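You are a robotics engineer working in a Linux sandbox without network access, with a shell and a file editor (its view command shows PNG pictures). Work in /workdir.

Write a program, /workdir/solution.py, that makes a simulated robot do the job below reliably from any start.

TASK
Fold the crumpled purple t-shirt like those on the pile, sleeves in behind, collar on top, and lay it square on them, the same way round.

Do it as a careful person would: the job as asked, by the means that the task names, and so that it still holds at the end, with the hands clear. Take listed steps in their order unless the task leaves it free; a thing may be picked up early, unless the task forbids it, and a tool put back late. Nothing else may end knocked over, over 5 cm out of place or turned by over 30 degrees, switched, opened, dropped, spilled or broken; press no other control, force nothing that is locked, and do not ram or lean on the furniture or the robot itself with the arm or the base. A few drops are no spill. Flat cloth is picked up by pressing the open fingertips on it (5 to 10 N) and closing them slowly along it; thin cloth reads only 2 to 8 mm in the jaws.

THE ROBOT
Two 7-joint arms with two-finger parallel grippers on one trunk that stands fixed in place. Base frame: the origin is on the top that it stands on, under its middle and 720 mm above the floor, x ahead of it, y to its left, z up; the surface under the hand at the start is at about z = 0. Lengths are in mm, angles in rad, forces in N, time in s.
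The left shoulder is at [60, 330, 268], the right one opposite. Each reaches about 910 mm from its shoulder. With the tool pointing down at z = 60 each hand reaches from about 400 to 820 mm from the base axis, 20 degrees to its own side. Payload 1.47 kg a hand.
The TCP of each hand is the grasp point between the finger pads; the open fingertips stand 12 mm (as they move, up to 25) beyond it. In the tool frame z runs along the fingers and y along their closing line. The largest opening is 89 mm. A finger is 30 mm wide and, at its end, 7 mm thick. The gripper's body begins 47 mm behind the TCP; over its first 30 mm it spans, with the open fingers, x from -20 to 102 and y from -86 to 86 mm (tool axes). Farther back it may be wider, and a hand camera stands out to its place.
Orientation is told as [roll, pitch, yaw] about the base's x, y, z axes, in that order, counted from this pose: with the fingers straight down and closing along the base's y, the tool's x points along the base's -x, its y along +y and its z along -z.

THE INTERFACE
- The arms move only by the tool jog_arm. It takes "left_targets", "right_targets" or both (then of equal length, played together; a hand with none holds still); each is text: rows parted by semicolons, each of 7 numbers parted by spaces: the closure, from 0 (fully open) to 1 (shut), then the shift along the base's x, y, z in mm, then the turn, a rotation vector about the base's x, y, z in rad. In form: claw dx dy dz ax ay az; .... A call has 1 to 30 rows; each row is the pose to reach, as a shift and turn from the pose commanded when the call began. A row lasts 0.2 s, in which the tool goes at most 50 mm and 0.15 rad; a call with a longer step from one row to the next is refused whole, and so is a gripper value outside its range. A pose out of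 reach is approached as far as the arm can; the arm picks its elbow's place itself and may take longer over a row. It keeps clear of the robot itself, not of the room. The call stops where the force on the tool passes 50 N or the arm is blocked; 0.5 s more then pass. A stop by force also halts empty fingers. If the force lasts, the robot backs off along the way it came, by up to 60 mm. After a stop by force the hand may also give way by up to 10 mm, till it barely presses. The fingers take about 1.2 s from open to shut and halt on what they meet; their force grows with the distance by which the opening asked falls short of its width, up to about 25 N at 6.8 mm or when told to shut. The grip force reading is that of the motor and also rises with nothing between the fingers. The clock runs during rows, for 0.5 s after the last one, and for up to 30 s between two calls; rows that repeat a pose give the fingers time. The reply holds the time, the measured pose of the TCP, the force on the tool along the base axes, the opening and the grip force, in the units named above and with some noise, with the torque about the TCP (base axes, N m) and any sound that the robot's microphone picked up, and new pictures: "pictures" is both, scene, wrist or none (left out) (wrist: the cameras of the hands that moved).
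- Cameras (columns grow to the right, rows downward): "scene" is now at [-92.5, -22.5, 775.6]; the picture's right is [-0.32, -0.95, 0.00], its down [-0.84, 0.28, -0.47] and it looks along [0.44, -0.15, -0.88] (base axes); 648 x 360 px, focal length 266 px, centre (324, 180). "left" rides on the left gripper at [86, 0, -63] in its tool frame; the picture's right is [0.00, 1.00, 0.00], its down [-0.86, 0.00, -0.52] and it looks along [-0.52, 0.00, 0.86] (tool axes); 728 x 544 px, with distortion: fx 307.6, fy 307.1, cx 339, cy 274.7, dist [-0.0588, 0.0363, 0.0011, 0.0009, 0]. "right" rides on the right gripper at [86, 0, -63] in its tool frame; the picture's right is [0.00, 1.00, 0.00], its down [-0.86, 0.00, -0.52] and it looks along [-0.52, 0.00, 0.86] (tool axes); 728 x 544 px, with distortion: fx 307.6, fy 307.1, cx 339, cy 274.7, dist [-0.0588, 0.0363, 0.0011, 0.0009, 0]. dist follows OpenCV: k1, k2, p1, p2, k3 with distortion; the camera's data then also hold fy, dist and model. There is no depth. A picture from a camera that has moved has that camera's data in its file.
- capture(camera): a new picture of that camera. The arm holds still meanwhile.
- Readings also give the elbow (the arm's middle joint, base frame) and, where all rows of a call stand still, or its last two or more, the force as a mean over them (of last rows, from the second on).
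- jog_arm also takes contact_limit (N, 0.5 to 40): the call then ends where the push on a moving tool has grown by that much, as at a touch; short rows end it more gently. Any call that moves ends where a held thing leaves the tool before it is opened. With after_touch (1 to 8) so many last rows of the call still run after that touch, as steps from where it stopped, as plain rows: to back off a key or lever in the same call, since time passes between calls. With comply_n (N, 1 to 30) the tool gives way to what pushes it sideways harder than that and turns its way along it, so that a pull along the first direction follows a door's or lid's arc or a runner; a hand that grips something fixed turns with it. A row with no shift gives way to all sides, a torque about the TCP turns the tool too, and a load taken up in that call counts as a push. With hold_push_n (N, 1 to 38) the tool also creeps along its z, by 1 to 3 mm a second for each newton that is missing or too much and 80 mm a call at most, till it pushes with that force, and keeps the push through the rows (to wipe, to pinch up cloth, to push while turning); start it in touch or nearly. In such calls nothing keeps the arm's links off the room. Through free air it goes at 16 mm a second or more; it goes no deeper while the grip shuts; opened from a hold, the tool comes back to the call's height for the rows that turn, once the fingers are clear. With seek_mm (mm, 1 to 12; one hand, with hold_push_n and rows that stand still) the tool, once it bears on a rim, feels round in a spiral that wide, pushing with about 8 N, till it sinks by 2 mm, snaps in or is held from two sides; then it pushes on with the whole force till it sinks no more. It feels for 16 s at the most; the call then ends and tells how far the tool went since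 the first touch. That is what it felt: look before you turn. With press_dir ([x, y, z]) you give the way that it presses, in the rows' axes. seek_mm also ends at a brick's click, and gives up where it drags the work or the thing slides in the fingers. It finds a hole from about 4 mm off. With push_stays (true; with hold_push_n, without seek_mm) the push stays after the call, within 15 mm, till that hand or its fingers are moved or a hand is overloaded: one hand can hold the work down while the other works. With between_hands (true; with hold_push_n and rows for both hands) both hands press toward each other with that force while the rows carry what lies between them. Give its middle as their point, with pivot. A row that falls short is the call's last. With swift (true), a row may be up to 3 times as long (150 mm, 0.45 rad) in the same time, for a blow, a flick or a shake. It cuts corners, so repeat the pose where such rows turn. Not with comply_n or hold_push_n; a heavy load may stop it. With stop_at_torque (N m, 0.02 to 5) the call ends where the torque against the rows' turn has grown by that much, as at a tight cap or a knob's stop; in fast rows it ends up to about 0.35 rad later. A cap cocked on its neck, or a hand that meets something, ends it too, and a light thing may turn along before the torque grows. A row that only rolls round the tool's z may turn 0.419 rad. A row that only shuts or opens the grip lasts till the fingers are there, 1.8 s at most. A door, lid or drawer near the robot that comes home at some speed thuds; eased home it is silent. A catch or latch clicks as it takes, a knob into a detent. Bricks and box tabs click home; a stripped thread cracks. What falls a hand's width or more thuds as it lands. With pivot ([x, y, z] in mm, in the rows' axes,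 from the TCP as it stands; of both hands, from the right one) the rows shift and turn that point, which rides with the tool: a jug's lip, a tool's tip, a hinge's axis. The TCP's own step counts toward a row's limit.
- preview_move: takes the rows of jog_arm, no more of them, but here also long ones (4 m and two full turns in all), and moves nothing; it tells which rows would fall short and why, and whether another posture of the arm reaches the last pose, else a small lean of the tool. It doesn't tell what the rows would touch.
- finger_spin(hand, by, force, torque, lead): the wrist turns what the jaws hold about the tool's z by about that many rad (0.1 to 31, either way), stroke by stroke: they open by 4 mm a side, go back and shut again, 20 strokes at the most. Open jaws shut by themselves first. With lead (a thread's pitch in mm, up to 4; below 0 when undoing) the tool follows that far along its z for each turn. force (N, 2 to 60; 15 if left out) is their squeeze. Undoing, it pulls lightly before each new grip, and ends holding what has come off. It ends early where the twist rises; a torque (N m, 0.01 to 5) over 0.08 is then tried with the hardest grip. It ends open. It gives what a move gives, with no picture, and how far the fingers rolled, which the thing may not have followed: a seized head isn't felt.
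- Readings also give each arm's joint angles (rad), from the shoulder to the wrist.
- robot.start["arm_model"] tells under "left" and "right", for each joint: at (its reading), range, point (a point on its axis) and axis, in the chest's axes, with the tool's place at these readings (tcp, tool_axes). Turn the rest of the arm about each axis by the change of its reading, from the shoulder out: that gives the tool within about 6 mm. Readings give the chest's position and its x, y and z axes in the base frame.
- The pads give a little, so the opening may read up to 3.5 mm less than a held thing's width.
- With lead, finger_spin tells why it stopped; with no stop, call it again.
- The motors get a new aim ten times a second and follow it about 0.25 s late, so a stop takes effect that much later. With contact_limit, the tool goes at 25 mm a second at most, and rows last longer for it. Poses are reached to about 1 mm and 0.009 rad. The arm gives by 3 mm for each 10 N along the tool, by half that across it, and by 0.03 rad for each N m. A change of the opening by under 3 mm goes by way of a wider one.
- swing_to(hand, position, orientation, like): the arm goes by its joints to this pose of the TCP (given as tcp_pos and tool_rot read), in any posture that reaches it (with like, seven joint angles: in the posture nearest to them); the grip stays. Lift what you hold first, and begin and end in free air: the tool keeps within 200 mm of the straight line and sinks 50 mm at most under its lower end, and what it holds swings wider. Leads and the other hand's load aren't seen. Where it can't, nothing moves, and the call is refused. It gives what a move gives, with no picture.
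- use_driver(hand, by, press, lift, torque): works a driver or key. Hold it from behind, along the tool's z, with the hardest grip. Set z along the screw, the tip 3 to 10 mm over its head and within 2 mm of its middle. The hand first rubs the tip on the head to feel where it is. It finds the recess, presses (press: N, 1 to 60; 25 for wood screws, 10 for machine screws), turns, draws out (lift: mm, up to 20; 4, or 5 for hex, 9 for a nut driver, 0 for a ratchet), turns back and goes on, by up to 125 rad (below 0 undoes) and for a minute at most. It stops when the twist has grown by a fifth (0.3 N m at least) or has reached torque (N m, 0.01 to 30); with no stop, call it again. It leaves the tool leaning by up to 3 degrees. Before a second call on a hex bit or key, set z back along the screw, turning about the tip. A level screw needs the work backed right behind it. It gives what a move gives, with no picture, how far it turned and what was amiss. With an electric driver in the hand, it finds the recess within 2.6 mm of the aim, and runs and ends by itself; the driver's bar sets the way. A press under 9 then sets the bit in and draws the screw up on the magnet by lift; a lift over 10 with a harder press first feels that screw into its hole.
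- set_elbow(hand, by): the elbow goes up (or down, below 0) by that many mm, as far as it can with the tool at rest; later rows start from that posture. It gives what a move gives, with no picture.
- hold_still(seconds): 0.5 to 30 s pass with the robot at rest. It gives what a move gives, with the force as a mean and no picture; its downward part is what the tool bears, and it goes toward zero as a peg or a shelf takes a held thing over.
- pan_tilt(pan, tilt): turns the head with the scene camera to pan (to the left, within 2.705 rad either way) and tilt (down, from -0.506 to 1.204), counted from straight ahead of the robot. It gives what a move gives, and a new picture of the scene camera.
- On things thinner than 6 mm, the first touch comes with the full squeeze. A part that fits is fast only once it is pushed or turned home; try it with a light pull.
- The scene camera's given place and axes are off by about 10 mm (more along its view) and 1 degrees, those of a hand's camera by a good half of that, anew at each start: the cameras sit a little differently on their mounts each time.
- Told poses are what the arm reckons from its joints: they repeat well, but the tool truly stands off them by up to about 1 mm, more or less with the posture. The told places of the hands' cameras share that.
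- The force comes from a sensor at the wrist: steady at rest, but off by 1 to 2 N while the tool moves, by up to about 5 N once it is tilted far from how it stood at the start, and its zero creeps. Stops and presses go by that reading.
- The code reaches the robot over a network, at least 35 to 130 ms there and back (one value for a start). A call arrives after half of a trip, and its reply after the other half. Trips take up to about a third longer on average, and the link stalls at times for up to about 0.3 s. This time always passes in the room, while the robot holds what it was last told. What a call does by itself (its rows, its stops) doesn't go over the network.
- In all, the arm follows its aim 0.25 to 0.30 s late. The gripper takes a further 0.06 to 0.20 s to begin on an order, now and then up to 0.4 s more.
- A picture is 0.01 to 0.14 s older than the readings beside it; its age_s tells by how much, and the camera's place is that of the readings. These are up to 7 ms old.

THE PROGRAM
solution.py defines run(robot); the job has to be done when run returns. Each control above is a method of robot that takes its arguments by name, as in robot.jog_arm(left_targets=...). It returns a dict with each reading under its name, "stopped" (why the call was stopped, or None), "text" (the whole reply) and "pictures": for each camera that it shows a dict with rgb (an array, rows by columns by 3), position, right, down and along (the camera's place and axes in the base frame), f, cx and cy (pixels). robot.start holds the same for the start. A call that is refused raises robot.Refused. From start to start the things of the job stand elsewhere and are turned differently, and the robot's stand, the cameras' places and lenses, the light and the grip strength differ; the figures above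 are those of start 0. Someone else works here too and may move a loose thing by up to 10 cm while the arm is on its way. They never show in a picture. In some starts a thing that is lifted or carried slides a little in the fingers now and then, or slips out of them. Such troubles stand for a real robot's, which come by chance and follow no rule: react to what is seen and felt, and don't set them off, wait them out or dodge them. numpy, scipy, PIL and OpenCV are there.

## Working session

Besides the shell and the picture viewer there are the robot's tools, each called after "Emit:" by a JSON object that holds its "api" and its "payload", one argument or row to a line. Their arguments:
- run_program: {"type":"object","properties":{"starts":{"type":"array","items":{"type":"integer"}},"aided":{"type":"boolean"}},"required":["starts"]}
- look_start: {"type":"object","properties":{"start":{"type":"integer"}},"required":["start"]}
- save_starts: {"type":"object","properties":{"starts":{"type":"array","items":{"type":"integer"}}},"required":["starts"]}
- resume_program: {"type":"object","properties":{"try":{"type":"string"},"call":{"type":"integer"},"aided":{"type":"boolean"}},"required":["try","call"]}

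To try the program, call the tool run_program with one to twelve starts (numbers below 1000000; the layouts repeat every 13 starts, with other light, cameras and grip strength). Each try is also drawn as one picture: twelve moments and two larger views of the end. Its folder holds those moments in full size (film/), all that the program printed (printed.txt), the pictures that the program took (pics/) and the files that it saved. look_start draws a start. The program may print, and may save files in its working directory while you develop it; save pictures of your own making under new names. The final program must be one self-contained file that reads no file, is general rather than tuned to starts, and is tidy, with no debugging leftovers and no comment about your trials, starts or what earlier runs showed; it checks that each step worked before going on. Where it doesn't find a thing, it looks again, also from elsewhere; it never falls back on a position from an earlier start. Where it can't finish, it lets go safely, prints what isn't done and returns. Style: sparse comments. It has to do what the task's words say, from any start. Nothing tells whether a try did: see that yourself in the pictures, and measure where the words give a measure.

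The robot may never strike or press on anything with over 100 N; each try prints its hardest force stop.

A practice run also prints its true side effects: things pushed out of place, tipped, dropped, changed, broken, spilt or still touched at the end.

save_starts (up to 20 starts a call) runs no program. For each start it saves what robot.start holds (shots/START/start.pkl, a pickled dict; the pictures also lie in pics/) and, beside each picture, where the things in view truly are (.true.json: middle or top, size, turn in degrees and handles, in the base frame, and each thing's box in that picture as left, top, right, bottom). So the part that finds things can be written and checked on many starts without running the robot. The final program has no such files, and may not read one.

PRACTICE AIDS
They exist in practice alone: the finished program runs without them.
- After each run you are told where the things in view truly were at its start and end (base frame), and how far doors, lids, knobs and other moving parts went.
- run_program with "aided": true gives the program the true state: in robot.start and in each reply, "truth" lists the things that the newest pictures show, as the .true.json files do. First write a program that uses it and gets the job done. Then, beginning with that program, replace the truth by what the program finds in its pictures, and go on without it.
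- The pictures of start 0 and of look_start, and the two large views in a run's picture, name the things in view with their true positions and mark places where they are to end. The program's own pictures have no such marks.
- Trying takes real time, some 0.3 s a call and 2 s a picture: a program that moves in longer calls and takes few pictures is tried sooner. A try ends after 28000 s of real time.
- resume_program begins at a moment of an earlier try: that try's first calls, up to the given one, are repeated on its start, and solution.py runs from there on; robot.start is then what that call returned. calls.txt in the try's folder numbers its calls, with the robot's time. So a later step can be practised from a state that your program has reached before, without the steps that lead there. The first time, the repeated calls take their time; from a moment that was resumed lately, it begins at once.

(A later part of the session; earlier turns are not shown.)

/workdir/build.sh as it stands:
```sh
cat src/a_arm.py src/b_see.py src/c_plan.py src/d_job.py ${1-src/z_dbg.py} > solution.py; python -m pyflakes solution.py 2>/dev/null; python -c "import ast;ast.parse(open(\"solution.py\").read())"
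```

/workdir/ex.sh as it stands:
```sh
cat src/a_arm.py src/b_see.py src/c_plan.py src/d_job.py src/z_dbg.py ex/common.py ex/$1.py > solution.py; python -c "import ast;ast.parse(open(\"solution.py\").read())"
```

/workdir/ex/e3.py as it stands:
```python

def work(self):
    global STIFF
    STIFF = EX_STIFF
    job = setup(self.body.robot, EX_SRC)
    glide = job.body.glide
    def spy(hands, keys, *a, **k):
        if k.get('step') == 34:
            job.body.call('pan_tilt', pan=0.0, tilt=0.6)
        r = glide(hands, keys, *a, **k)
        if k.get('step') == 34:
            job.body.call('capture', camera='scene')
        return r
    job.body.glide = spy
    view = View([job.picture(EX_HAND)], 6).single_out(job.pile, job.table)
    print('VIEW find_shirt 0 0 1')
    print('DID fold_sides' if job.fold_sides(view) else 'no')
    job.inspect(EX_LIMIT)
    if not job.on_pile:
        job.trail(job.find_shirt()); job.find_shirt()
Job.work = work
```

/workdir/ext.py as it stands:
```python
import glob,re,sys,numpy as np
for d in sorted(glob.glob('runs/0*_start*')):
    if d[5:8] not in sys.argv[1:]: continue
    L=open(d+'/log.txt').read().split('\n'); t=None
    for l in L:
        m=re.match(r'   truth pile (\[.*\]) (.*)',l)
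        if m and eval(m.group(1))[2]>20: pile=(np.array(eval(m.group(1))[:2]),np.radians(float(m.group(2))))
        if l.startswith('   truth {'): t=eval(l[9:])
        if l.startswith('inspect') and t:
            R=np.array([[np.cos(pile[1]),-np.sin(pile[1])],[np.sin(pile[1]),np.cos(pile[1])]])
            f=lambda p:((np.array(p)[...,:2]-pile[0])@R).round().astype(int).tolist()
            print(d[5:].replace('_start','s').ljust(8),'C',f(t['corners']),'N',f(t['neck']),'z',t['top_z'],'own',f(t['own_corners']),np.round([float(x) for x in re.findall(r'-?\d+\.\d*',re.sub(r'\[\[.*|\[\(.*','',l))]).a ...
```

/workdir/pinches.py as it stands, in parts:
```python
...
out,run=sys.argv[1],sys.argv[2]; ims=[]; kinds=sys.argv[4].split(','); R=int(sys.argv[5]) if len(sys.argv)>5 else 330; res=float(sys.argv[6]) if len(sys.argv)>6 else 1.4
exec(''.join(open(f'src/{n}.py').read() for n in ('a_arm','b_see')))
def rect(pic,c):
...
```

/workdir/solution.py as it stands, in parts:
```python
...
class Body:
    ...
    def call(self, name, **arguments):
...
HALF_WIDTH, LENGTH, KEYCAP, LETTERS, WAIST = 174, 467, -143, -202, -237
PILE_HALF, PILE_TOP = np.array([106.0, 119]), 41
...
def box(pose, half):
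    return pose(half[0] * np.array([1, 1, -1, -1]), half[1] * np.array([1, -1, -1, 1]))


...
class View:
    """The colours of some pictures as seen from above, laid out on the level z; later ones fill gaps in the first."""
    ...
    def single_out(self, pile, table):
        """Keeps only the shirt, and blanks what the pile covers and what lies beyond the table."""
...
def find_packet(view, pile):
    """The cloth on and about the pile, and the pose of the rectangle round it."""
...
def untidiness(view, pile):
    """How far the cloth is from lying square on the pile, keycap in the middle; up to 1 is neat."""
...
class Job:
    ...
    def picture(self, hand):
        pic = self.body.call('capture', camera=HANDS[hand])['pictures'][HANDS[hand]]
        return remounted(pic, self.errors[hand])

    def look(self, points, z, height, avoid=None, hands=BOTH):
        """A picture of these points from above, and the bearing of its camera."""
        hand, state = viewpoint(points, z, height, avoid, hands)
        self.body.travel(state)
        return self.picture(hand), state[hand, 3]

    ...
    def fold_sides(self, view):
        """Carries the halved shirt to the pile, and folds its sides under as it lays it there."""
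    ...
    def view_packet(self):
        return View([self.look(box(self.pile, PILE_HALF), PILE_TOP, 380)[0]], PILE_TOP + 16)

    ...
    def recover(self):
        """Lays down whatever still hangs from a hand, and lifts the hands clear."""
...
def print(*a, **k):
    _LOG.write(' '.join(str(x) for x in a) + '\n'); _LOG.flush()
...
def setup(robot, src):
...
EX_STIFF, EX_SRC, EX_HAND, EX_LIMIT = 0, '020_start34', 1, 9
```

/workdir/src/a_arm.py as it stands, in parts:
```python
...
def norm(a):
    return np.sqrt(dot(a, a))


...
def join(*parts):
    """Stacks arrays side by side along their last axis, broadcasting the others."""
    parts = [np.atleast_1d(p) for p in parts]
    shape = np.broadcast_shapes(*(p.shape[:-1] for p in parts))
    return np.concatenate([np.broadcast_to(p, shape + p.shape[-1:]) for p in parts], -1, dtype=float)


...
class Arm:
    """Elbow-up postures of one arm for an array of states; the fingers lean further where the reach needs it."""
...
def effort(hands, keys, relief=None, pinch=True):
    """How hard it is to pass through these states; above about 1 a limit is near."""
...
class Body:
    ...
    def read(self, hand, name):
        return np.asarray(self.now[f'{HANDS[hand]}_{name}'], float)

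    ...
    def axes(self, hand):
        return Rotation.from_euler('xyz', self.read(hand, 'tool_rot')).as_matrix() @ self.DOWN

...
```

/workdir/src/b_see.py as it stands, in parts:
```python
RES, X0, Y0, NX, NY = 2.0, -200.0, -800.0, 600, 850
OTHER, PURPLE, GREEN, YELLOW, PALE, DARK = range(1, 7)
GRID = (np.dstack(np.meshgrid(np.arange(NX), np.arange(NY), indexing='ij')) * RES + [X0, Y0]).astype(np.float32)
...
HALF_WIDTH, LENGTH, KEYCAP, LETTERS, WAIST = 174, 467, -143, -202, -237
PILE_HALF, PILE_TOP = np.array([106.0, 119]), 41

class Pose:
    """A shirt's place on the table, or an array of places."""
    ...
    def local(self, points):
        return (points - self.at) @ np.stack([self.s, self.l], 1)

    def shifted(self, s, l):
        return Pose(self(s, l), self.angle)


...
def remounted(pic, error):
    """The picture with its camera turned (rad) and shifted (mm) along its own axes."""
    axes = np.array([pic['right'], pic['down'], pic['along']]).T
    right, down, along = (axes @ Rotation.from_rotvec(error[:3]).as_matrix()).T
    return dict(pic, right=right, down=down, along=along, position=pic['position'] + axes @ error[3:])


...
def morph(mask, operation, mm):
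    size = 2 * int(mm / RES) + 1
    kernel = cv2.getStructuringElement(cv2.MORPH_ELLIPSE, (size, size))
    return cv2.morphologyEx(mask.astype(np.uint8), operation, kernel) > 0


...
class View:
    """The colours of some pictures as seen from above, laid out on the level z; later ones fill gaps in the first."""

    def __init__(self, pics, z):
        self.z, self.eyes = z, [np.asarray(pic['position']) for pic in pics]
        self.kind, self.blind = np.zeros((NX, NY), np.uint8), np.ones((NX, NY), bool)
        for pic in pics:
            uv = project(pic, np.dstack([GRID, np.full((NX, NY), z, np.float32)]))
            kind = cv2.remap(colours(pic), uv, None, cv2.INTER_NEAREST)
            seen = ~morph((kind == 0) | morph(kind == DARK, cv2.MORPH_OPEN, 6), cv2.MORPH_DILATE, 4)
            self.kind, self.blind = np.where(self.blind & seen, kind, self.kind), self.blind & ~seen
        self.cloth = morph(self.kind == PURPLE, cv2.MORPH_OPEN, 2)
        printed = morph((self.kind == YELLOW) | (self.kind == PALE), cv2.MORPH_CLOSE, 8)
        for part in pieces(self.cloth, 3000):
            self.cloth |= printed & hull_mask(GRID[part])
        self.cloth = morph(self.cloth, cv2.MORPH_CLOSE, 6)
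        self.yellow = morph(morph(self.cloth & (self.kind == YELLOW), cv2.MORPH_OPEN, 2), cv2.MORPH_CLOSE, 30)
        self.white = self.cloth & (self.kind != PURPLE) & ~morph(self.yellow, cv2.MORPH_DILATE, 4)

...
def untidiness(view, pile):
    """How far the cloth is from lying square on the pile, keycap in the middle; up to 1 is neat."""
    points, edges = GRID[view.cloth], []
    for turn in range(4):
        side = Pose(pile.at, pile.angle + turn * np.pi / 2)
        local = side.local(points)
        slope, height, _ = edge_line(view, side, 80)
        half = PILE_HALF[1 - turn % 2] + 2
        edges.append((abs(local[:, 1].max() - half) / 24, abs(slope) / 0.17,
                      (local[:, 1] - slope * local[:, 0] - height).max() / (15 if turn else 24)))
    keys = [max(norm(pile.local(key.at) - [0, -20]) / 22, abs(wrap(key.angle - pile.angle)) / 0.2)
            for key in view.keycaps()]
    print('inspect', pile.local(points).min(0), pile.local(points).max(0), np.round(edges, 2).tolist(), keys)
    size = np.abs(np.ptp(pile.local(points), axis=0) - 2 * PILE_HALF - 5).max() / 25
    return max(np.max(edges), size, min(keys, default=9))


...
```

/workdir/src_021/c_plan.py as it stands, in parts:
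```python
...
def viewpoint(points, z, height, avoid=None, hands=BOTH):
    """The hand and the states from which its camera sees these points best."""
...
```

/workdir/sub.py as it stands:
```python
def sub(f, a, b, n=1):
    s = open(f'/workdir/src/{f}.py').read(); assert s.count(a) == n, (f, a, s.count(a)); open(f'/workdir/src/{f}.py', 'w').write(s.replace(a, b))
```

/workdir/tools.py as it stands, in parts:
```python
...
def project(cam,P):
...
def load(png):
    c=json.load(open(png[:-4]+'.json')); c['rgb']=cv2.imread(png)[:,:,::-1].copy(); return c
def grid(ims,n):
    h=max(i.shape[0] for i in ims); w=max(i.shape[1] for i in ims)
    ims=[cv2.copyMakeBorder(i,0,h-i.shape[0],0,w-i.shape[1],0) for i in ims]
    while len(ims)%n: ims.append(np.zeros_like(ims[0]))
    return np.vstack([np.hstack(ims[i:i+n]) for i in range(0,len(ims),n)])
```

```bash
cd /workdir; cut -c1-330 runs/022_start34/log.txt | grep -v 'truth pile'; ls runs/022_start34/pics runs/022_start34/film; grep -h 'force' runs/0{19,20,21}*/log.txt | cut -c1-100 | head
```

```text
mount_errors [[ 0.21  0.39 -0.1   1.23 -0.66 -1.76]
 [-0.05  0.03 -0.25  3.1  -1.82 13.88]]
   >> taken
   truth {'own_corners': [[156.0, -161.0, 12.0], [169.0, 163.0, 2.0], [213.0, 178.0, 2.0], [293.0, -177.0, 1.0]], 'neck': [127.0, -11.0, 2.0], 'lies_open': 0.48, 'top_z': 38.0, 'corners': [[160.0, 187.0, 32.0], [156.0, -161.0, 12.0], [322.0, -212.0, 13.0], [348.0, 185.0, 2.0]]}
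VIEW find_shirt 0 0 1
half -249.21043603626993 8.48847224526373 2.399308308260345 -0.04230930008922229 -175.23835046886705 195.19171114191914 -205.87111349349013 224.08259977294784
#2 swing_to real 3 t=207.4 L [340.4, 429.8, 355.4] g30.8 F[0.5, -0.4, 0.1] q3=-0.02 q7=-0.34 R [424.6, -2.7, 345.8] g30.8 F[0.1, 0.1, -0.1] q3=0.06 q7=-0.46 
#3 swing_to real 3 t=210.4 L [340.3, 429.9, 355.4] g30.8 F[0.0, -0.2, -0.6] q3=-0.02 q7=-0.34 R [517.7, -22.7, 288.5] g30.8 F[-0.2, 0.3, 0.2] q3=-0.07 q7=1.46 
   >> taken
   truth {'own_corners': [[156.0, -161.0, 12.0], [169.0, 163.0, 2.0], [213.0, 178.0, 2.0], [293.0, -177.0, 1.0]], 'neck': [127.0, -11.0, 2.0], 'lies_open': 0.48, 'top_z': 38.0, 'corners': [[160.0, 187.0, 32.0], [156.0, -161.0, 12.0], [322.0, -212.0, 13.0], [348.0, 185.0, 2.0]]}
side -48.0 [21.42 11.75 21.23 10.73  4.99 11.16  7.52 11.2  20.92  9.96 20.97 10.56  0.83 10.51  1.01 10.42]
#5 swing_to real 1 t=212.4 L [340.3, 429.7, 355.4] g30.8 F[0.0, 0.1, -0.3] q3=-0.02 q7=-0.34 R [295.1, -28.2, 241.1] g30.8 F[0.0, 0.6, 0.3] q3=0.02 q7=1.46 
#6 swing_to real 1 t=213.8 L [340.3, 429.7, 355.4] g30.8 F[0.1, -0.2, 0.2] q3=-0.01 q7=-0.34 R [132.2, -125.8, 193.8] g30.8 F[0.1, 0.2, 0.0] q3=0.04 q7=1.42 
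#7 swing_to real 2 t=216.2 L [468.2, 207.6, 275.9] g30.8 F[0.6, -0.5, -0.2] q3=0.02 q7=0.29 R [132.4, -125.7, 194.1] g30.8 F[0.1, 0.4, 0.2] q3=0.04 q7=1.42 
#8 swing_to real 1 t=217.7 L [389.9, -113.3, 194.4] g30.8 F[0.5, -0.5, -0.4] q3=0.02 q7=0.86 R [132.3, -126.1, 194.2] g30.8 F[0.1, 0.5, 0.2] q3=0.04 q7=1.42 
   >> taken
   truth {'own_corners': [[156.0, -161.0, 12.0], [169.0, 163.0, 2.0], [213.0, 178.0, 2.0], [293.0, -177.0, 1.0]], 'neck': [127.0, -11.0, 2.0], 'lies_open': 0.48, 'top_z': 38.0, 'corners': [[160.0, 187.0, 32.0], [156.0, -161.0, 12.0], [322.0, -212.0, 13.0], [348.0, 185.0, 2.0]]}
#10 jog_arm real 6 t=220.5 L [357.9, -116.6, 29.4] g52.8 F[-0.1, -0.1, 1.4] q3=0.06 q7=0.83 R [167.3, -124.3, 30.2] g53.2 F[0.4, -0.2, 2.9] q3=0.03 q7=1.54 
#11 jog_arm real 41 t=227.7 L [358.0, -118.2, 31.3] g7.2 F[0.6, -0.7, 4.8] q3=0.06 q7=0.83 R [167.4, -123.1, 30.9] g4.2 F[0.9, 1.3, 5.4] q3=0.02 q7=1.52 
Not done: a pinch caught too little cloth
#12 swing_to real 28 t=232.0 L [359.0, -118.0, 31.6] g6.8 F[0.0, -1.5, 4.8] q3=0.06 q7=0.83 R [367.7, -229.0, 304.5] g0.0 F[-0.1, 0.3, 0.3] q3=-0.35 q7=-1.45 stopped (left hand): the force on the tool passed its limit at 50 N (the readings are from after the stop); the commanded pose is now the measured one
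   >> stops so far: 1, the hardest at 50 N | stopped (left hand): the force on the tool passed its limit at 50 N (the readings are from after the stop); the commanded pose is now the measured one
Not done: a swing was stopped: stopped (left hand): the force on the tool passed its limit at 50 N (the readings are from after the stop); the commanded pose is now the measured one
cpu 1.70614151
runs/022_start34/film:
00_0s.png
01_13s.png
02_39s.png
03_52s.png
04_73s.png
05_85s.png
06_110s.png
07_123s.png
08_155s.png
09_174s.png
10_207s.png
11_232s.png

runs/022_start34/pics:
109_right.json
109_right.png
110_right.json
110_right.png
114_right.json
114_right.png
119_left.json
119_left.png
```

View /workdir/runs/022_start34/film.png

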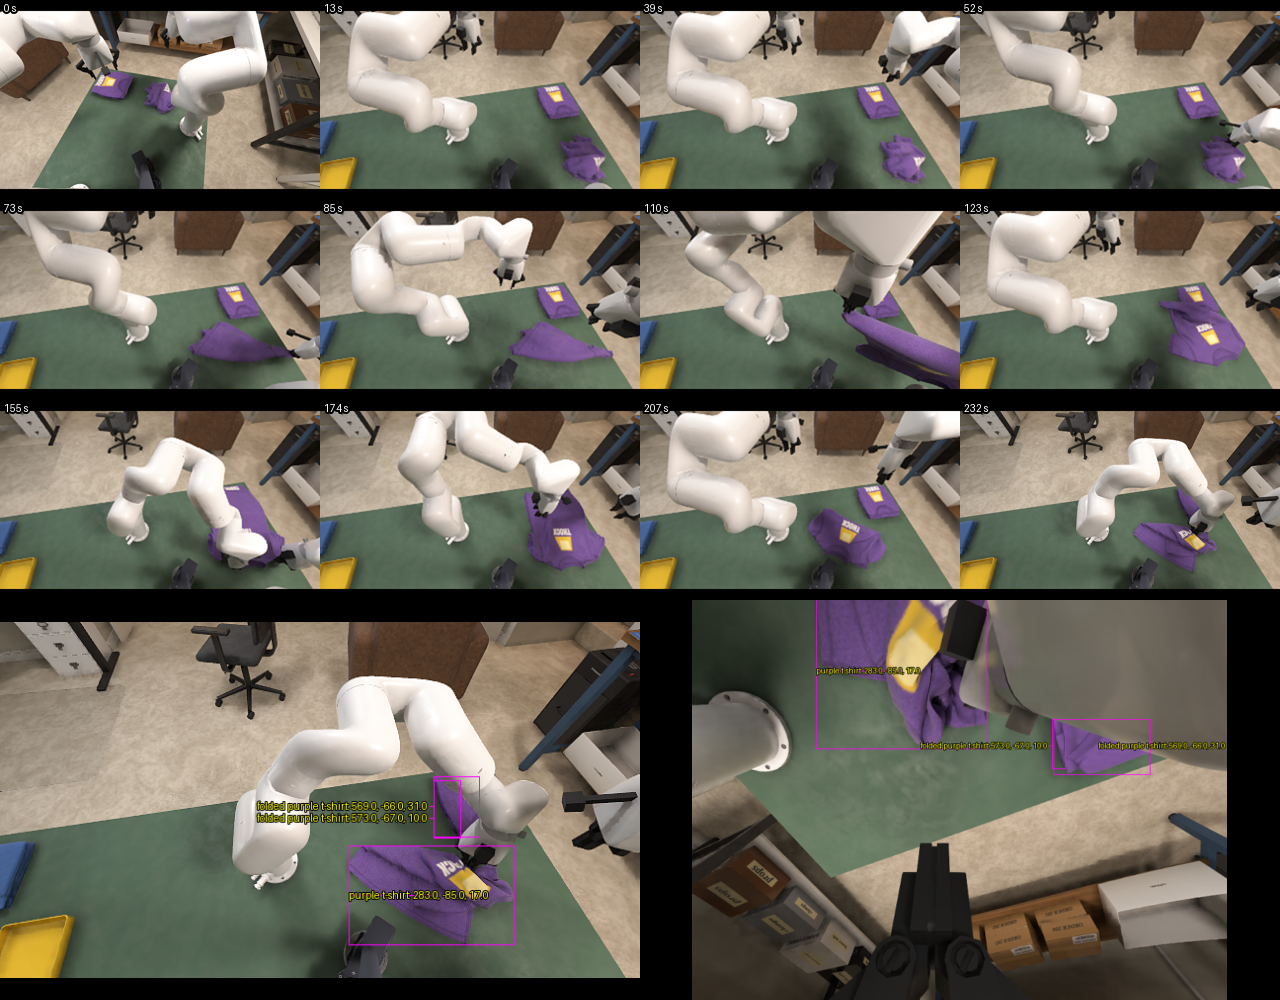

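```bash
cd /workdir && python - <<'E'
from sub import sub
sub('d_job','''            print(f'Not done: {trouble}')
''','''            print(f'Not done: {trouble}')
            job.recover()
''')
sub('c_plan','(153, WAIST), 110, -48','(153, WAIST), 110, -57')
E
sed -i 's/^    job = setup(self.body.robot, EX_SRC)/    job = setup(self.body.robot, EX_SRC); self.__dict__ = job.__dict__/' ex/e3.py
sh ex.sh e3; echo "EX_STIFF, EX_SRC, EX_HAND, EX_LIMIT = 0, '020_start34', 1, 9" >> solution.py
```

```text
(no output)
```

Emit:
{"api": "resume_program", "payload": {
  "try": "020_start34",
  "call": 84,
  "aided": true
}}

```text
start 34: the program ran to its end; ended at 251 s after 24 calls; force stops 0; side effects: none; picture: runs/023_start34/film.png
truly, at the start (base frame, mm): purple t-shirt middle [308.0, -290.0, 24.0], its own corners (two of the hem, then the upper outer ends) [[345.0, -232.0, 1.0], [330.0, -253.0, 2.0], [252.0, -284.0, 1.0], [439.0, -306.0, 1.0]], the middle of its top edge [314.0, -357.0, 2.0], 20% lying open; folded purple t-shirt middle [569.0, -66.0, 31.0], turned 136.0 degrees; folded purple t-shirt middle [573.0, -67.0, 10.0], turned 134.0 degrees
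truly, at the end (base frame, mm): purple t-shirt middle [588.0, -60.0, 56.0], its own corners (two of the hem, then the upper outer ends) [[575.0, -202.0, 43.0], [569.0, -125.0, 43.0], [559.0, -83.0, 43.0], [606.0, -56.0, 58.0]], the middle of its top edge [485.0, -144.0, 43.0], 29% lying open
```

```bash
cd /workdir && sh ex.sh e3; echo "EX_STIFF, EX_SRC, EX_HAND, EX_LIMIT = 25, '020_start34', 1, 0" >> solution.py
```

```text
(no output)
```

Emit:
{"api": "resume_program", "payload": {
  "try": "020_start34",
  "call": 84,
  "aided": true
}}

```text
start 34: the program ran to its end; ended at 329 s after 53 calls; force stops 0; side effects: none; picture: runs/024_start34/film.png
truly, at the start (base frame, mm): purple t-shirt middle [308.0, -290.0, 24.0], its own corners (two of the hem, then the upper outer ends) [[345.0, -232.0, 1.0], [330.0, -253.0, 2.0], [252.0, -284.0, 1.0], [439.0, -306.0, 1.0]], the middle of its top edge [314.0, -357.0, 2.0], 20% lying open; folded purple t-shirt middle [569.0, -66.0, 31.0], turned 136.0 degrees; folded purple t-shirt middle [573.0, -67.0, 10.0], turned 134.0 degrees
truly, at the end (base frame, mm): purple t-shirt middle [329.0, 75.0, 17.0], its own corners (two of the hem, then the upper outer ends) [[420.0, 163.0, 24.0], [374.0, 297.0, 2.0], [337.0, 227.0, 1.0], [334.0, -202.0, 5.0]], the middle of its top edge [307.0, 52.0, 9.0], 38% lying open
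```

```bash
cd /workdir; python ext.py 023 024; for r in 023 024; do grep 'jog_arm\|^[a-zA-Z]' runs/${r}_start34/log.txt | sed 's/q7=[^ ]*//g' | cut -c1-190; ls runs/${r}_start34/pics | grep png | tr '\n' ' '; done
```

```text
023s34   C [[85, 110], [-104, 95], [-110, -119], [64, -133]] N [6, 114] z 84.0 own [[-99, 94], [-41, 42], [-5, 19], [-20, -33]] [-121, -145, 99, 124]
024s34   C [[68, -133], [76, 123], [-102, 96], [-100, -113]] N [-1, 122] z 85.0 own [[-94, 96], [-43, 42], [-3, 40], [-13, -22]] [-117, -136, 97, 138]
mount_errors [[ 0.21  0.39 -0.1   1.23 -0.66 -1.76]
VIEW find_shirt 0 0 1
half -249.25237265911306 8.42956086437294 2.3374324463534037 -0.04435137287021984 -174.99874005875714 195.43303606471395 -205.65138872458272 224.22754401669226
side -57.0 [21.45 11.89 21.51 11.1   4.34 11.09  6.42 11.12 20.78  9.73 20.84 10.39  1.   10.49  1.28 10.4 ]
#10 jog_arm real 7 t=220.2 L [358.3, -116.4, 29.2] g52.8 F[-0.2, 0.3, 1.7] q3=0.06  R [175.6, -123.8, 30.7] g53.2 F[0.5, -0.1, 2.9] q3=-0.01  
#11 jog_arm real 17 t=223.0 L [358.3, -118.6, 31.2] g7.2 F[-0.1, -0.3, 6.5] q3=0.06  R [176.2, -123.1, 31.9] g5.7 F[0.4, 0.3, 6.6] q3=-0.01  
#13 jog_arm real 37 t=230.9 L [660.4, -13.3, 455.3] g6.8 F[0.1, -0.8, -0.9] q3=-0.15  R [547.5, -153.9, 463.6] g4.9 F[0.2, 0.5, -0.2] q3=-1.45  
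#15 jog_arm real 27 t=236.4 L [699.1, -47.6, 80.3] g6.5 F[-0.1, -0.4, 0.9] q3=-0.08  R [578.1, -182.1, 81.3] g4.9 F[-0.4, 1.0, 0.9] q3=-2.18  
#16 jog_arm real 7 t=237.8 L [699.0, -47.6, 79.7] g31.5 F[0.5, -0.8, 0.6] q3=-0.07  R [578.1, -181.9, 80.4] g30.8 F[0.3, 0.5, 0.5] q3=-2.19  
#17 jog_arm real 6 t=239.3 L [697.3, -46.9, 191.7] g31.5 F[0.2, -0.5, 0.1] q3=-0.11  R [578.0, -181.4, 194.9] g30.8 F[0.4, 0.6, 0.3] q3=-1.85  
DID fold_sides 204.2 239.3 
DID fold_sides
inspect [-121.36 -144.89] [ 99.35 123.8 ] [[0.12, 0.48, 0.36], [0.56, 0.42, 0.12], [1.0, 0.55, 0.12], [0.36, 0.12, 0.23]] [np.float64(0.3934326171874991)]
cpu 1.74282025
110_right.png 111_right.png 114_right.png 120_left.png 123_scene.png 125_scene.png 134_right.png mount_errors [[ 0.21  0.39 -0.1   1.23 -0.66 -1.76]
VIEW find_shirt 0 0 1
half -249.15060994250513 8.54820670224634 2.198209118718651 -0.0432803682144316 -175.08205332603794 195.34800825938453 -205.71481607421194 224.23889822955493
side -57.0 [21.56 11.68 21.63 10.99  4.33 11.11  6.4  11.14 20.83  9.66 20.84 10.43  1.   10.51  1.29 10.42]
#10 jog_arm real 4 t=220.2 L [357.2, -117.1, 29.9] g52.8 F[-0.3, -1.0, 1.5] q3=0.06  R [175.9, -124.2, 30.6] g53.2 F[0.9, 0.1, 3.5] q3=-0.01  
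#11 jog_arm real 16 t=223.4 L [357.7, -118.7, 31.5] g6.8 F[-0.1, -0.5, 6.3] q3=0.06  R [176.2, -123.8, 32.0] g6.1 F[-0.4, 0.2, 6.7] q3=-0.02  
#13 jog_arm real 39 t=232.1 L [644.4, -0.8, 450.7] g6.5 F[0.0, -0.8, -0.5] q3=-0.14  R [547.4, -157.2, 463.1] g5.7 F[0.3, 0.8, -0.3] q3=-1.41  
#15 jog_arm real 28 t=237.4 L [688.8, -38.5, 79.4] g6.5 F[0.1, -0.4, 1.4] q3=-0.10  R [578.8, -186.3, 80.9] g5.7 F[0.1, 1.4, 0.7] q3=-2.15  
#16 jog_arm real 7 t=238.8 L [688.8, -38.4, 79.1] g31.2 F[0.7, -0.8, 0.7] q3=-0.09  R [578.7, -186.3, 80.9] g30.8 F[0.2, 0.6, 0.2] q3=-2.15  
#17 jog_arm real 6 t=240.3 L [687.9, -37.5, 191.9] g31.2 F[0.1, -0.5, -0.1] q3=-0.13  R [579.1, -186.4, 194.6] g30.8 F[0.2, 0.6, -0.1] q3=-1.82  
DID fold_sides 204.2 240.3 
DID fold_sides
inspect [-116.96 -136.16] [ 96.87 138.19] [[0.72, 0.76, 0.54], [0.37, 0.17, 0.09], [0.63, 0.44, 0.31], [0.46, 0.09, 0.15]] [np.float64(0.940126482645669)]
the shirt does not lie neatly on the pile
search 0.34 ground 0.11 [ 318. -179.] -91 [6.29 0.   0.  ]
search 0.26 ground 0.10 [284.  85.] 95 [6.29 0.   0.  ]
#26 jog_arm real 3 t=255.8 L [339.9, 429.5, 524.5] g31.2 F[-0.1, -0.4, -0.7] q3=-0.02  R [577.3, 33.7, 80.4] g44.8 F[0.3, 0.0, 3.2] q3=0.02  
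#27 jog_arm real 43 t=263.2 L [339.8, 429.5, 524.5] g31.2 F[0.0, 0.0, -0.1] q3=-0.02  R [578.5, 33.0, 78.4] g5.3 F[0.1, -1.0, 6.0] q3=0.02  
#28 jog_arm real 29 t=269.8 L [339.9, 429.6, 524.5] g31.2 F[0.3, -0.6, -0.3] q3=-0.02  R [321.6, -478.4, 619.0] g4.9 F[-0.1, 0.4, -0.4] q3=-0.30  
#29 jog_arm real 28 t=276.1 L [339.9, 429.6, 524.5] g31.2 F[-0.1, -0.1, -0.6] q3=-0.02  R [283.5, 84.7, 42.8] g4.6 F[0.1, -0.3, 0.4] q3=0.27  
#30 jog_arm real 5 t=277.4 L [339.9, 429.5, 524.5] g31.2 F[0.2, -0.1, -0.4] q3=-0.02  R [283.7, 84.7, 43.0] g31.5 F[0.3, 0.4, 0.3] q3=0.27  
#31 jog_arm real 6 t=278.9 L [339.9, 429.5, 524.5] g31.2 F[-0.1, -0.6, -0.5] q3=-0.02  R [284.0, 84.1, 194.6] g31.5 F[0.3, 0.0, 0.0] q3=0.32  
DID trail 248.7 278.9 
VIEW find_shirt 278.9 283.4 1
search 0.09 ground 0.02 [ 333. -197.] -91 [3.62 0.   0.  ]
search 0.25 ground 0.07 [ 327. -358.] -83 [0.48 0.   0.  ]
#41 jog_arm real 5 t=294.7 L [375.8, -165.4, 29.5] g44.5 F[0.1, -0.5, -0.4] q3=0.03  R [340.1, -430.2, 525.5] g31.5 F[0.3, 0.4, 0.0] q3=0.01  
#42 jog_arm real 35 t=302.5 L [376.6, -166.4, 26.9] g4.2 F[-0.6, 1.0, 6.6] q3=0.04  R [340.1, -430.2, 525.5] g31.5 F[0.1, 0.2, -0.1] q3=0.01  
#43 jog_arm real 25 t=309.1 L [335.6, 372.4, 620.5] g3.4 F[0.3, -0.3, -1.1] q3=-0.30  R [340.1, -430.2, 525.5] g31.5 F[0.4, 0.3, 0.0] q3=0.01  
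#44 jog_arm real 3 t=309.9 L [335.6, 372.2, 620.5] g3.4 F[0.2, -0.5, -0.9] q3=-0.30  R [340.1, -430.2, 525.5] g31.5 F[0.3, 0.5, 0.0] q3=0.01  
#45 jog_arm real 24 t=316.3 L [333.2, -196.9, 42.2] g3.4 F[0.1, 0.2, -0.1] q3=0.02  R [340.1, -430.3, 525.5] g31.5 F[0.4, 0.3, 0.0] q3=0.01  
#46 jog_arm real 4 t=317.7 L [333.4, -197.1, 42.7] g31.5 F[0.3, -0.1, -0.1] q3=0.02  R [340.1, -430.2, 525.5] g31.5 F[0.4, 0.3, 0.0] q3=0.01  
#47 jog_arm real 1 t=319.3 L [332.9, -196.8, 195.1] g31.5 F[-0.4, -0.4, -0.4] q3=0.05  R [340.1, -430.2, 525.5] g31.5 F[0.3, 0.4, 0.0] q3=0.01  
DID trail 283.4 319.3 
VIEW find_shirt 319.3 325.5 1
cpu 4.115469277
110_right.png 111_right.png 114_right.png 120_left.png 123_scene.png 125_scene.png 134_right.png 137_right.png 149_right.png 155_left.png 168_left.png 
```

```bash
cd /workdir && cat > fin2.py <<'E'
import sys
from tools import *
exec(''.join(open(f'src/{n}.py').read() for n in ('a_arm','b_see')))
err=np.array([[0.21,0.39,-0.1,1.23,-0.66,-1.76],[-0.05,0.03,-0.25,3.1,-1.82,13.88]])/[57,57,57,1,1,1]; ims=[]
for f in sys.argv[1:]:
    f='runs/'+f.replace('/','_start34/pics/')+'.png'
    if 'scene' in f: im=cv2.resize(cv2.imread(f)[40:280,280:520],(480,480),interpolation=cv2.INTER_CUBIC)
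    else:
        pic=remounted(load(f),err[int('right' in f)]); P=Pose((569,-66),np.radians(226)); r=0.75; u=np.arange(-180,180,r); S,L=np.meshgrid(u,-u)
        im=cv2.remap(pic['rgb'],project(pic,join(P(S,L),55).astype(np.float32)),None,cv2.INTER_CUBIC)[:,:,::-1].copy()
        for sx in (-1,1):
            for sy in (-1,1): cv2.drawMarker(im,(int((180+sx*107.5)/r),int((180+sy*122)/r)),(0,255,255),0,12)
    ims.append(im)
cv2.imwrite('v/a.png',grid(ims,min(4,len(ims))))
E
python fin2.py 023/125_scene 023/134_right 024/125_scene 024/134_right
```

```text
(no output)
```

View /workdir/v/a.png

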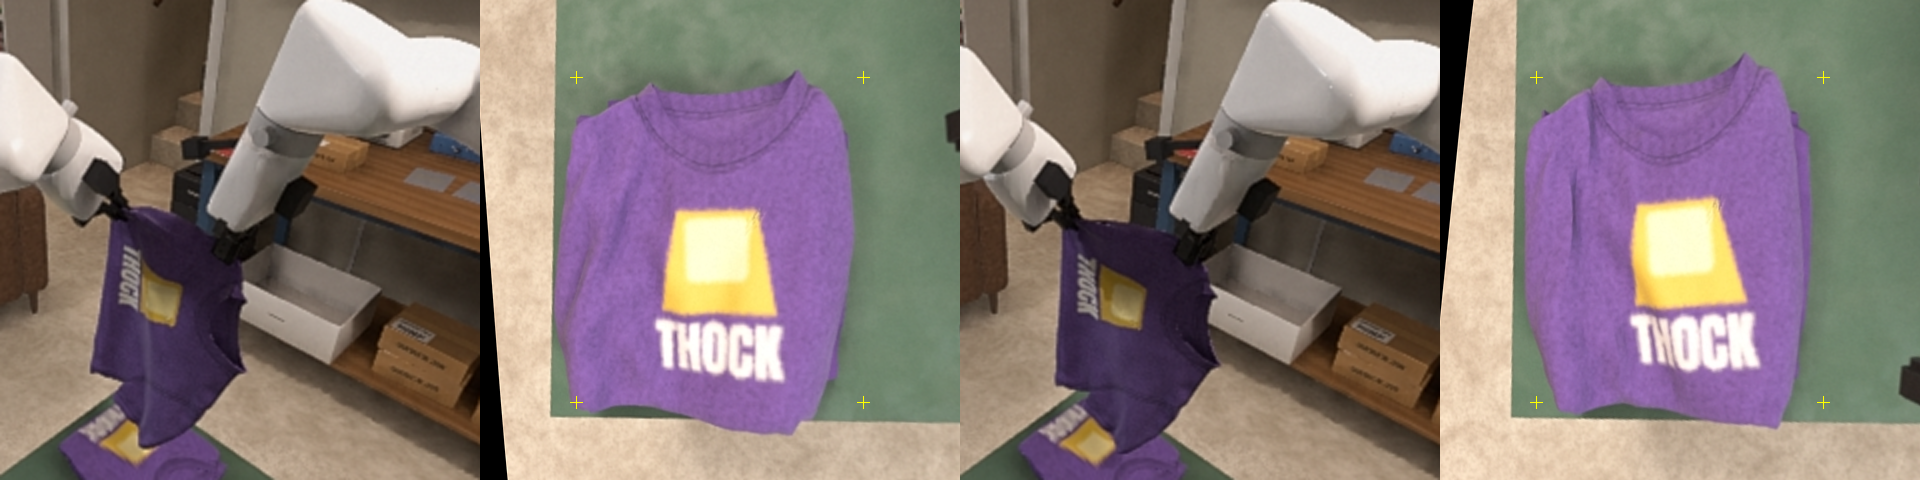

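```bash
cd /workdir && python - <<'E'
from sub import sub
sub('c_plan','(153, WAIST), 110, -57','(153, WAIST), 110, -51')
sub('d_job','- 16 * self.missed','- 12 * self.missed')
sub('d_job','THINNEST if self.missed else 4.6','THINNEST if self.missed else 3.5')
sub('d_job','STIFF = 25','STIFF = 20')
sub('d_job','''    def view_packet(self):
        return View([self.look(box(self.pile, PILE_HALF), PILE_TOP, 380)[0]], PILE_TOP + 16)

    def inspect(self, limit=1):
        """Whether the shirt lies neatly on the pile; if not, it is taken off again."""
        view = self.view_packet()
        view.cloth = find_packet(view, self.pile)[0]
        if untidiness(view, self.pile) <= limit:
''','''    def view_packet(self):
        """The top of the pile; its outline is seen from over two opposite corners, so that heights don't distort it."""
        pics = [self.look(box(self.pile, PILE_HALF), PILE_TOP, 380)[0]]
        view = View(pics, PILE_TOP + 14)
        return view

    def inspect(self, limit=1):
        """Whether the shirt lies neatly on the pile; if not, it is taken off again."""
        view = self.view_packet()
        view.cloth = find_packet(view, self.pile)[0]
        if untidiness(view, self.pile) <= limit:
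''')
E
cat > ex/e4.py <<'E'

_side_keys = side_keys
def work(self):
    job = setup(self.body.robot, EX_SRC); self.__dict__ = job.__dict__
    glide = job.body.glide
    def spy(hands, keys, *a, **k):
        if k.get('step') in (34, 28):
            keys = [x.copy() for x in keys]
            for x in keys[2:] if k['step'] == 34 else keys[:2]: x[1, 2] += EX_RAISE / 2; x[0, 2] -= EX_RAISE / 2
        if k.get('step') == 34:
            job.body.call('pan_tilt', pan=0.0, tilt=0.6)
        r = glide(hands, keys, *a, **k)
        if k.get('step') == 34:
            job.body.call('capture', camera='scene')
        return r
    job.body.glide = spy
    view = View([job.picture(EX_HAND)], 6).single_out(job.pile, job.table)
    print('VIEW find_shirt 0 0 1')
    print('DID fold_sides' if job.fold_sides(view) else 'no')
    job.inspect(9)
    for c in box(job.pile, PILE_HALF):
        job.look(c + 0.3 * (box(job.pile, PILE_HALF) - job.pile.at), PILE_TOP, 380)
Job.work = work
E
sh ex.sh e4; echo "EX_RAISE, EX_SRC, EX_HAND = 10, '020_start34', 1" >> solution.py
```

```text
(no output)
```

Emit:
{"api": "resume_program", "payload": {
  "try": "020_start34",
  "call": 84,
  "aided": true
}}

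```text
start 34: the program ran to its end; ended at 271 s after 37 calls; force stops 0; side effects: none; picture: runs/025_start34/film.png
truly, at the start (base frame, mm): purple t-shirt middle [308.0, -290.0, 24.0], its own corners (two of the hem, then the upper outer ends) [[345.0, -232.0, 1.0], [330.0, -253.0, 2.0], [252.0, -284.0, 1.0], [439.0, -306.0, 1.0]], the middle of its top edge [314.0, -357.0, 2.0], 20% lying open; folded purple t-shirt middle [569.0, -66.0, 31.0], turned 136.0 degrees; folded purple t-shirt middle [573.0, -67.0, 10.0], turned 134.0 degrees
truly, at the end (base frame, mm): purple t-shirt middle [580.0, -62.0, 56.0], its own corners (two of the hem, then the upper outer ends) [[580.0, -206.0, 43.0], [568.0, -137.0, 43.0], [540.0, -108.0, 42.0], [592.0, -57.0, 65.0]], the middle of its top edge [484.0, -151.0, 41.0], 28% lying open
```

```bash
cd /workdir; python ext.py 025; for r in 025; do grep 'jog_arm\|^[a-zA-Z]' runs/${r}_start34/log.txt | sed 's/q7=[^ ]*//g' | cut -c1-190; ls runs/${r}_start34/pics | grep png | tr '\n' ' '; done; python fin2.py $(ls runs/025_start34/pics | grep png | tail -6 | sed 's/.png//; s/^/025\//')
```

```text
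025s34   C [[68, -129], [82, 128], [-113, 92], [-102, -112]] N [2, 120] z 84.0 own [[-105, 93], [-49, 52], [-8, 50], [-10, -22]] [-115, -142, 97, 135]
mount_errors [[ 0.21  0.39 -0.1   1.23 -0.66 -1.76]
VIEW find_shirt 0 0 1
half -249.15060994250513 8.54820670224634 2.198209118718651 -0.0432803682144316 -175.08205332603794 195.34800825938453 -205.71481607421194 224.23889822955493
side -51.0 [21.34 11.82 21.23 10.82  4.76 11.13  7.11 11.17 20.79  9.81 20.88 10.42  0.88 10.5   1.07 10.41]
#10 jog_arm real 9 t=220.8 L [355.7, -116.8, 29.3] g53.2 F[0.8, 0.2, 1.9] q3=0.06  R [170.8, -124.6, 30.3] g52.8 F[0.6, -0.2, 2.9] q3=0.01  
#11 jog_arm real 47 t=228.0 L [355.5, -118.8, 31.5] g7.2 F[0.2, 0.0, 5.8] q3=0.07  R [170.9, -122.9, 31.5] g6.5 F[1.2, 0.7, 6.0] q3=0.01  
#13 jog_arm real 41 t=235.9 L [647.1, -4.2, 447.6] g6.8 F[0.2, -1.1, -0.6] q3=-0.14  R [542.4, -163.0, 467.6] g4.9 F[0.3, 1.0, -0.4] q3=-1.43  
#15 jog_arm real 32 t=241.2 L [688.8, -40.7, 80.2] g6.5 F[-0.6, 0.2, 1.0] q3=-0.09  R [574.6, -190.8, 81.3] g4.9 F[-0.7, 0.8, 0.8] q3=-2.16  
#16 jog_arm real 8 t=242.4 L [688.7, -40.6, 79.4] g31.5 F[0.1, -0.8, 0.5] q3=-0.09  R [574.1, -191.1, 81.2] g30.8 F[0.1, 0.5, 0.3] q3=-2.16  
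#17 jog_arm real 7 t=243.9 L [687.4, -40.2, 192.6] g31.5 F[-0.2, -0.7, -0.2] q3=-0.12  R [574.1, -190.3, 194.1] g30.8 F[0.5, 0.7, 0.1] q3=-1.83  
DID fold_sides 204.2 243.9 
DID fold_sides
inspect [-115.23 -142.28] [ 96.85 135.05] [[0.59, 0.81, 0.53], [0.3, 0.14, 0.15], [0.89, 0.47, 0.09], [0.46, 0.04, 0.09]] [np.float64(0.8098604679107657)]
cpu 1.74541734
110_right.png 111_right.png 114_right.png 120_left.png 124_scene.png 126_scene.png 135_right.png 137_right.png 142_left.png 148_right.png 150_right.png 
```

View /workdir/v/a.png

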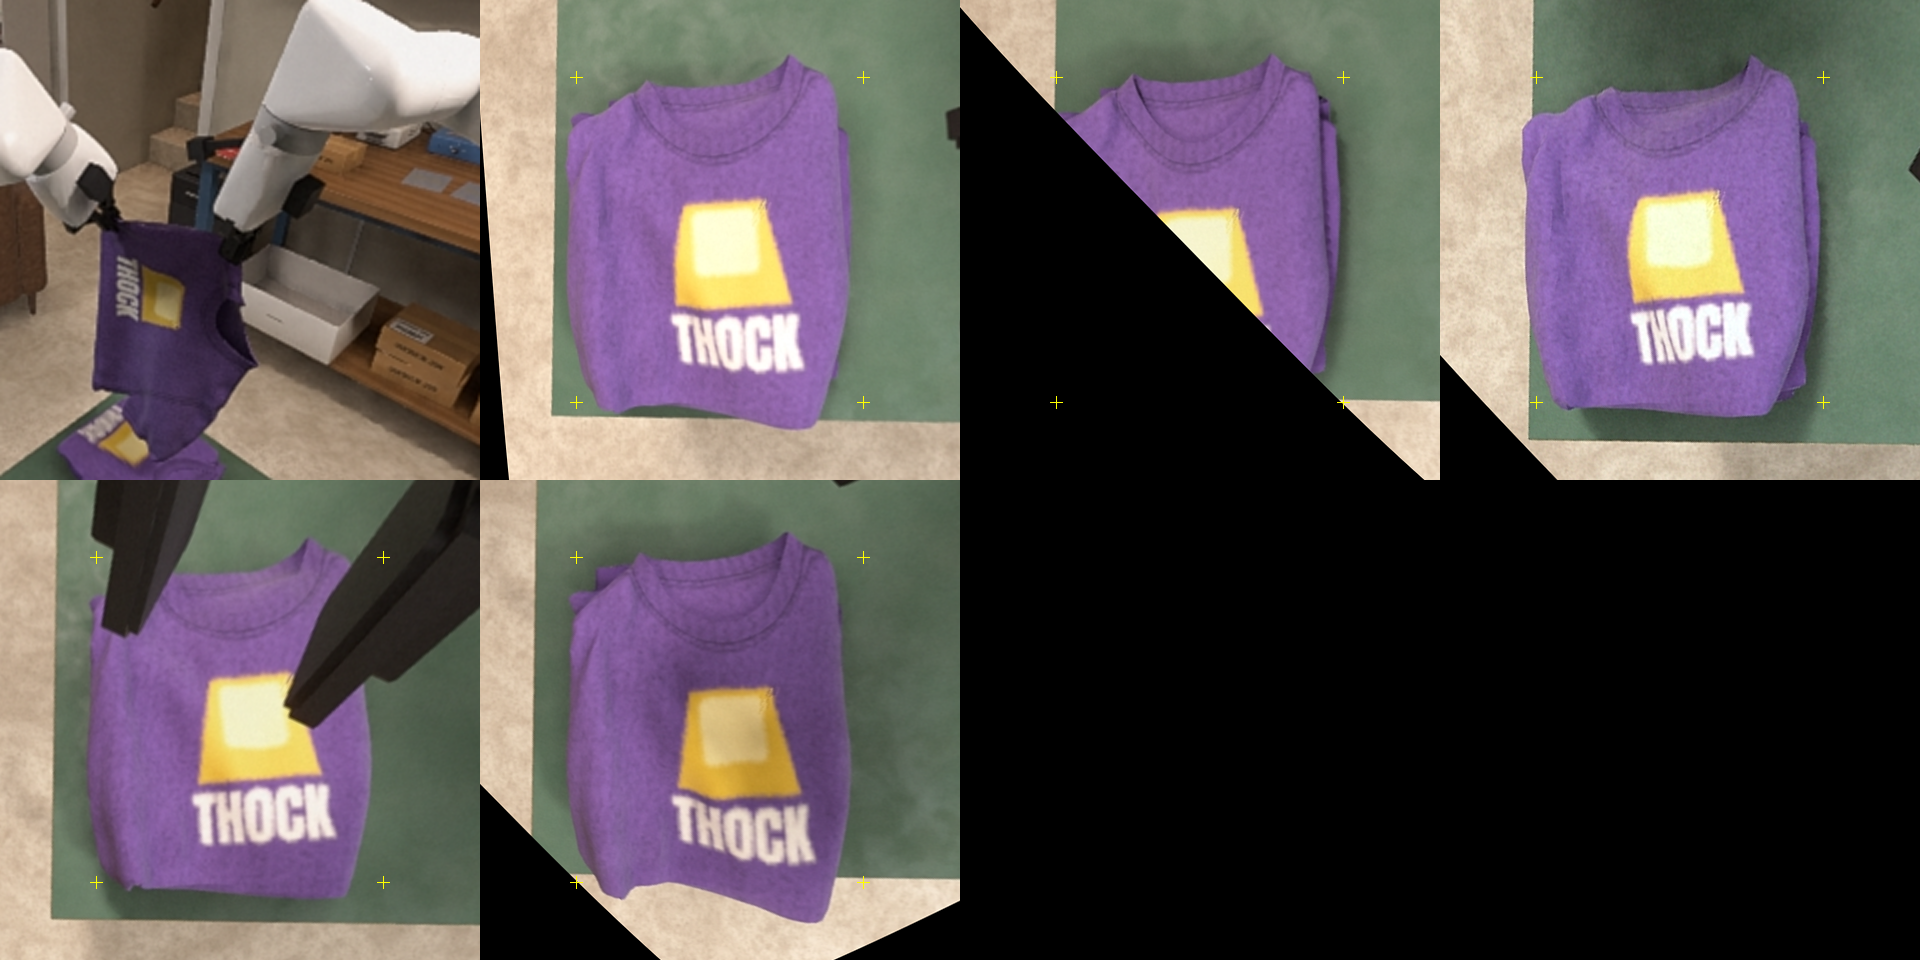

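```bash
cd /workdir && python - <<'E'
from sub import sub
sub('d_job','STIFF = 20','STIFF = 12')
sub('d_job','''        """The top of the pile; its outline is seen from over two opposite corners, so that heights don't distort it."""
        pics = [self.look(box(self.pile, PILE_HALF), PILE_TOP, 380)[0]]
        view = View(pics, PILE_TOP + 14)
        return view
''','''        """The top of the pile, each end seen from straight above, so that raised corners don't distort it."""
        pics = [self.look(box(self.pile.shifted(0, l), PILE_HALF + 15), PILE_TOP, 380)[0] for l in (-110, 110)]
        return View(pics, PILE_TOP + 14, mosaic=True)
''')
sub('b_see','''    """The colours of some pictures as seen from above, laid out on the level z; later ones fill gaps in the first."""

    def __init__(self, pics, z):
        self.z, self.eyes = z, [np.asarray(pic['position']) for pic in pics]
        self.kind, self.blind = np.zeros((NX, NY), np.uint8), np.ones((NX, NY), bool)
        for pic in pics:
''','''    """The colours of some pictures, laid out on the level z; the first that shows a spot counts, or the nearest."""

    def __init__(self, pics, z, mosaic=False):
        self.z, self.eyes = z, [np.asarray(pic['position']) for pic in pics]
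        self.kind, best = np.zeros((NX, NY), np.uint8), np.full((NX, NY), np.inf)
        for pic, eye in zip(pics, self.eyes):
''')
sub('b_see','''            seen = ~morph((kind == 0) | morph(kind == DARK, cv2.MORPH_OPEN, 6), cv2.MORPH_DILATE, 4)
            self.kind, self.blind = np.where(self.blind & seen, kind, self.kind), self.blind & ~seen
''','''            hidden = morph((kind == 0) | morph(kind == DARK, cv2.MORPH_OPEN, 6), cv2.MORPH_DILATE, 4)
            distance = np.where(hidden, np.inf, mosaic * norm(GRID - eye[:2]))
            self.kind, best = np.where(distance < best, kind, self.kind), np.minimum(distance, best)
        self.blind = np.isinf(best)
''')
sub('b_see','''        half = PILE_HALF[1 - turn % 2] + 2
        edges.append((abs(local[:, 1].max() - half) / 24, abs(slope) / 0.17,''','''        half = PILE_SIZE[1 - turn % 2] / 2
        edges.append((abs(local[:, 1].max() - half) / 21, abs(slope) / 0.17,''')
sub('b_see','- 2 * PILE_HALF - 5).max() / 25','- PILE_SIZE).max() / 24')
sub('b_see','PILE_HALF, PILE_TOP = np.array([106.0, 119]), 41','PILE_SIZE, PILE_HALF, PILE_TOP = np.array([215.0, 244]), np.array([106.0, 119]), 41')
E
cat > t5.py <<'E'
from tools import *
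exec(''.join(open(f'src/{n}.py').read() for n in ('a_arm','b_see','c_plan')))
np.set_printoptions(precision=2,suppress=True)
err=np.array([[0.21,0.39,-0.1,1.23,-0.66,-1.76],[-0.05,0.03,-0.25,3.1,-1.82,13.88]])/[57,57,57,1,1,1]
pics=[remounted(load(f'runs/025_start34/pics/{n}.png'),err[int('right' in n)]) for n in ('142_left','150_right')]
P=Pose((569,-66),np.radians(226)); v=View(pics,55,True); v.cloth=find_packet(v,P)[0]; print(untidiness(v,P))
for at,yaw in (((349,256),-179),((549,256),-179),((278,427),-134),((278,569),-179),((349,498),-179),((427,5),136),((569,-66),136),((505,-249),91),((555,-299),91)):
    P=Pose(at,np.radians(yaw+90)); o=[]
    for l in (-110,110):
        h,s=viewpoint(box(P.shifted(0,l),PILE_HALF+15),41,380); a=Arm(h,s[h]); eye=a.tcp+a.axes@[86,0,-63]; o+=[h,P.local(eye[:2]).round(),round(eye[2]),effort((h,),[s],pinch=False).round(1)]
    print(at,*o)
E
python t5.py; cat wall.sh; sh build.sh; R=2 sh wall.sh "3 0" "10 6" 2>&1 | tail -30 | cut -c1-200
```

```text
inspect [-114.53 -131.72] [104.31 138.48] [[0.78, 0.62, 0.4], [0.33, 0.1, 0.09], [0.46, 0.29, 0.17], [0.15, 0.1, 0.09]] [np.float64(0.5284757141615692)]
1.0915440738228785
(349, 256) 0 [  -0. -110.] 421 0.0 0 [  0. 110.] 421 0.0
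(549, 256) 0 [  -0. -110.] 421 0.0 0 [  0. 110.] 421 0.0
(278, 427) 0 [  -0. -110.] 421 0.0 0 [  0. 110.] 421 0.0
(278, 569) 0 [  -0. -110.] 421 0.0 0 [  0. 110.] 421 0.0
(349, 498) 0 [  -0. -110.] 421 0.0 0 [  0. 110.] 421 0.0
(427, 5) 0 [   0. -110.] 421 0.0 1 [ -0. 110.] 421 0.0
(569, -66) 0 [   0. -110.] 421 0.0 1 [ -0. 110.] 421 0.0
(505, -249) 1 [  -0. -110.] 421 0.0 1 [  0. 110.] 421 0.0
(555, -299) 1 [  -0. -110.] 421 0.0 1 [  0. 110.] 421 0.0
sh build.sh; (python world.py a.png ${1-0 1 2 3 4 5} > /tmp/o1 2>&1 &  python world.py b.png ${2-7 8 9 10 11 12} > /tmp/o2 2>&1; wait); cat /tmp/o1 /tmp/o2 | sed 's/\[[^]]*\] -\?[0-9]* \[[^]]*\]//g; s/search/S/g; s/ground/g/g; s/np.float[0-9]*//g; s/side \[[^]]*\]//g; s/DID \([a-z_]*\) [0-9. ]*/\1 /g; s/Traceback.*line/TB/'
python -c "
import cv2,numpy as np
cv2.imwrite('v/c.png',np.vstack([cv2.imread('v/a.png'),cv2.imread('v/b.png')]))"
3 real 10 sim 285 dock ((1.5889618), [(0, (-60.0)), (1, (-60.0))]) | make_room | S 0.91 g 0.01  | S 0.68 g 0.19  | trail | S 3.02 g 0.03  | why | why 3:strain1=0.5(q7 1.7) 4:strain1=0.5(q7 1.7) | spre
0 real 15 sim 218 dock ((0.7583696695161146), []) | S 0.44 g 0.11  | S 0.26 g 0.09  | trail | dock ((0.7583696695161146), []) | S 1.27 g 0.13  | spread | dock ((0.7583696695161146), []) | S 1.39 g 0.0
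10 real 12 sim 322 dock ((1.8577002), [(0, (-75.0)), (1, (-60.0))]) | make_room | S 1.86 g 0.06  | S 0.92 g 0.19  | trail | S 3.52 g 0.05  | why | why | spread | S 4.68 g 0.03  | why 3:strain0=0.5(q7 
6 real 15 sim 213 dock ((0.7494698309545005), []) | S 0.43 g 0.10  | S 0.25 g 0.10  | trail | dock ((0.7494698309545005), []) | S 1.26 g 0.12  | spread | dock ((0.7494698309545005), []) | S 2.82 g 0.0
```

```bash
cd /workdir && python - <<'E'
from sub import sub
sub('b_see','174, 467, -143, -202, -237','174, 467, -143, -202, -234')
E
sh build.sh
```

```text
(no output)
```

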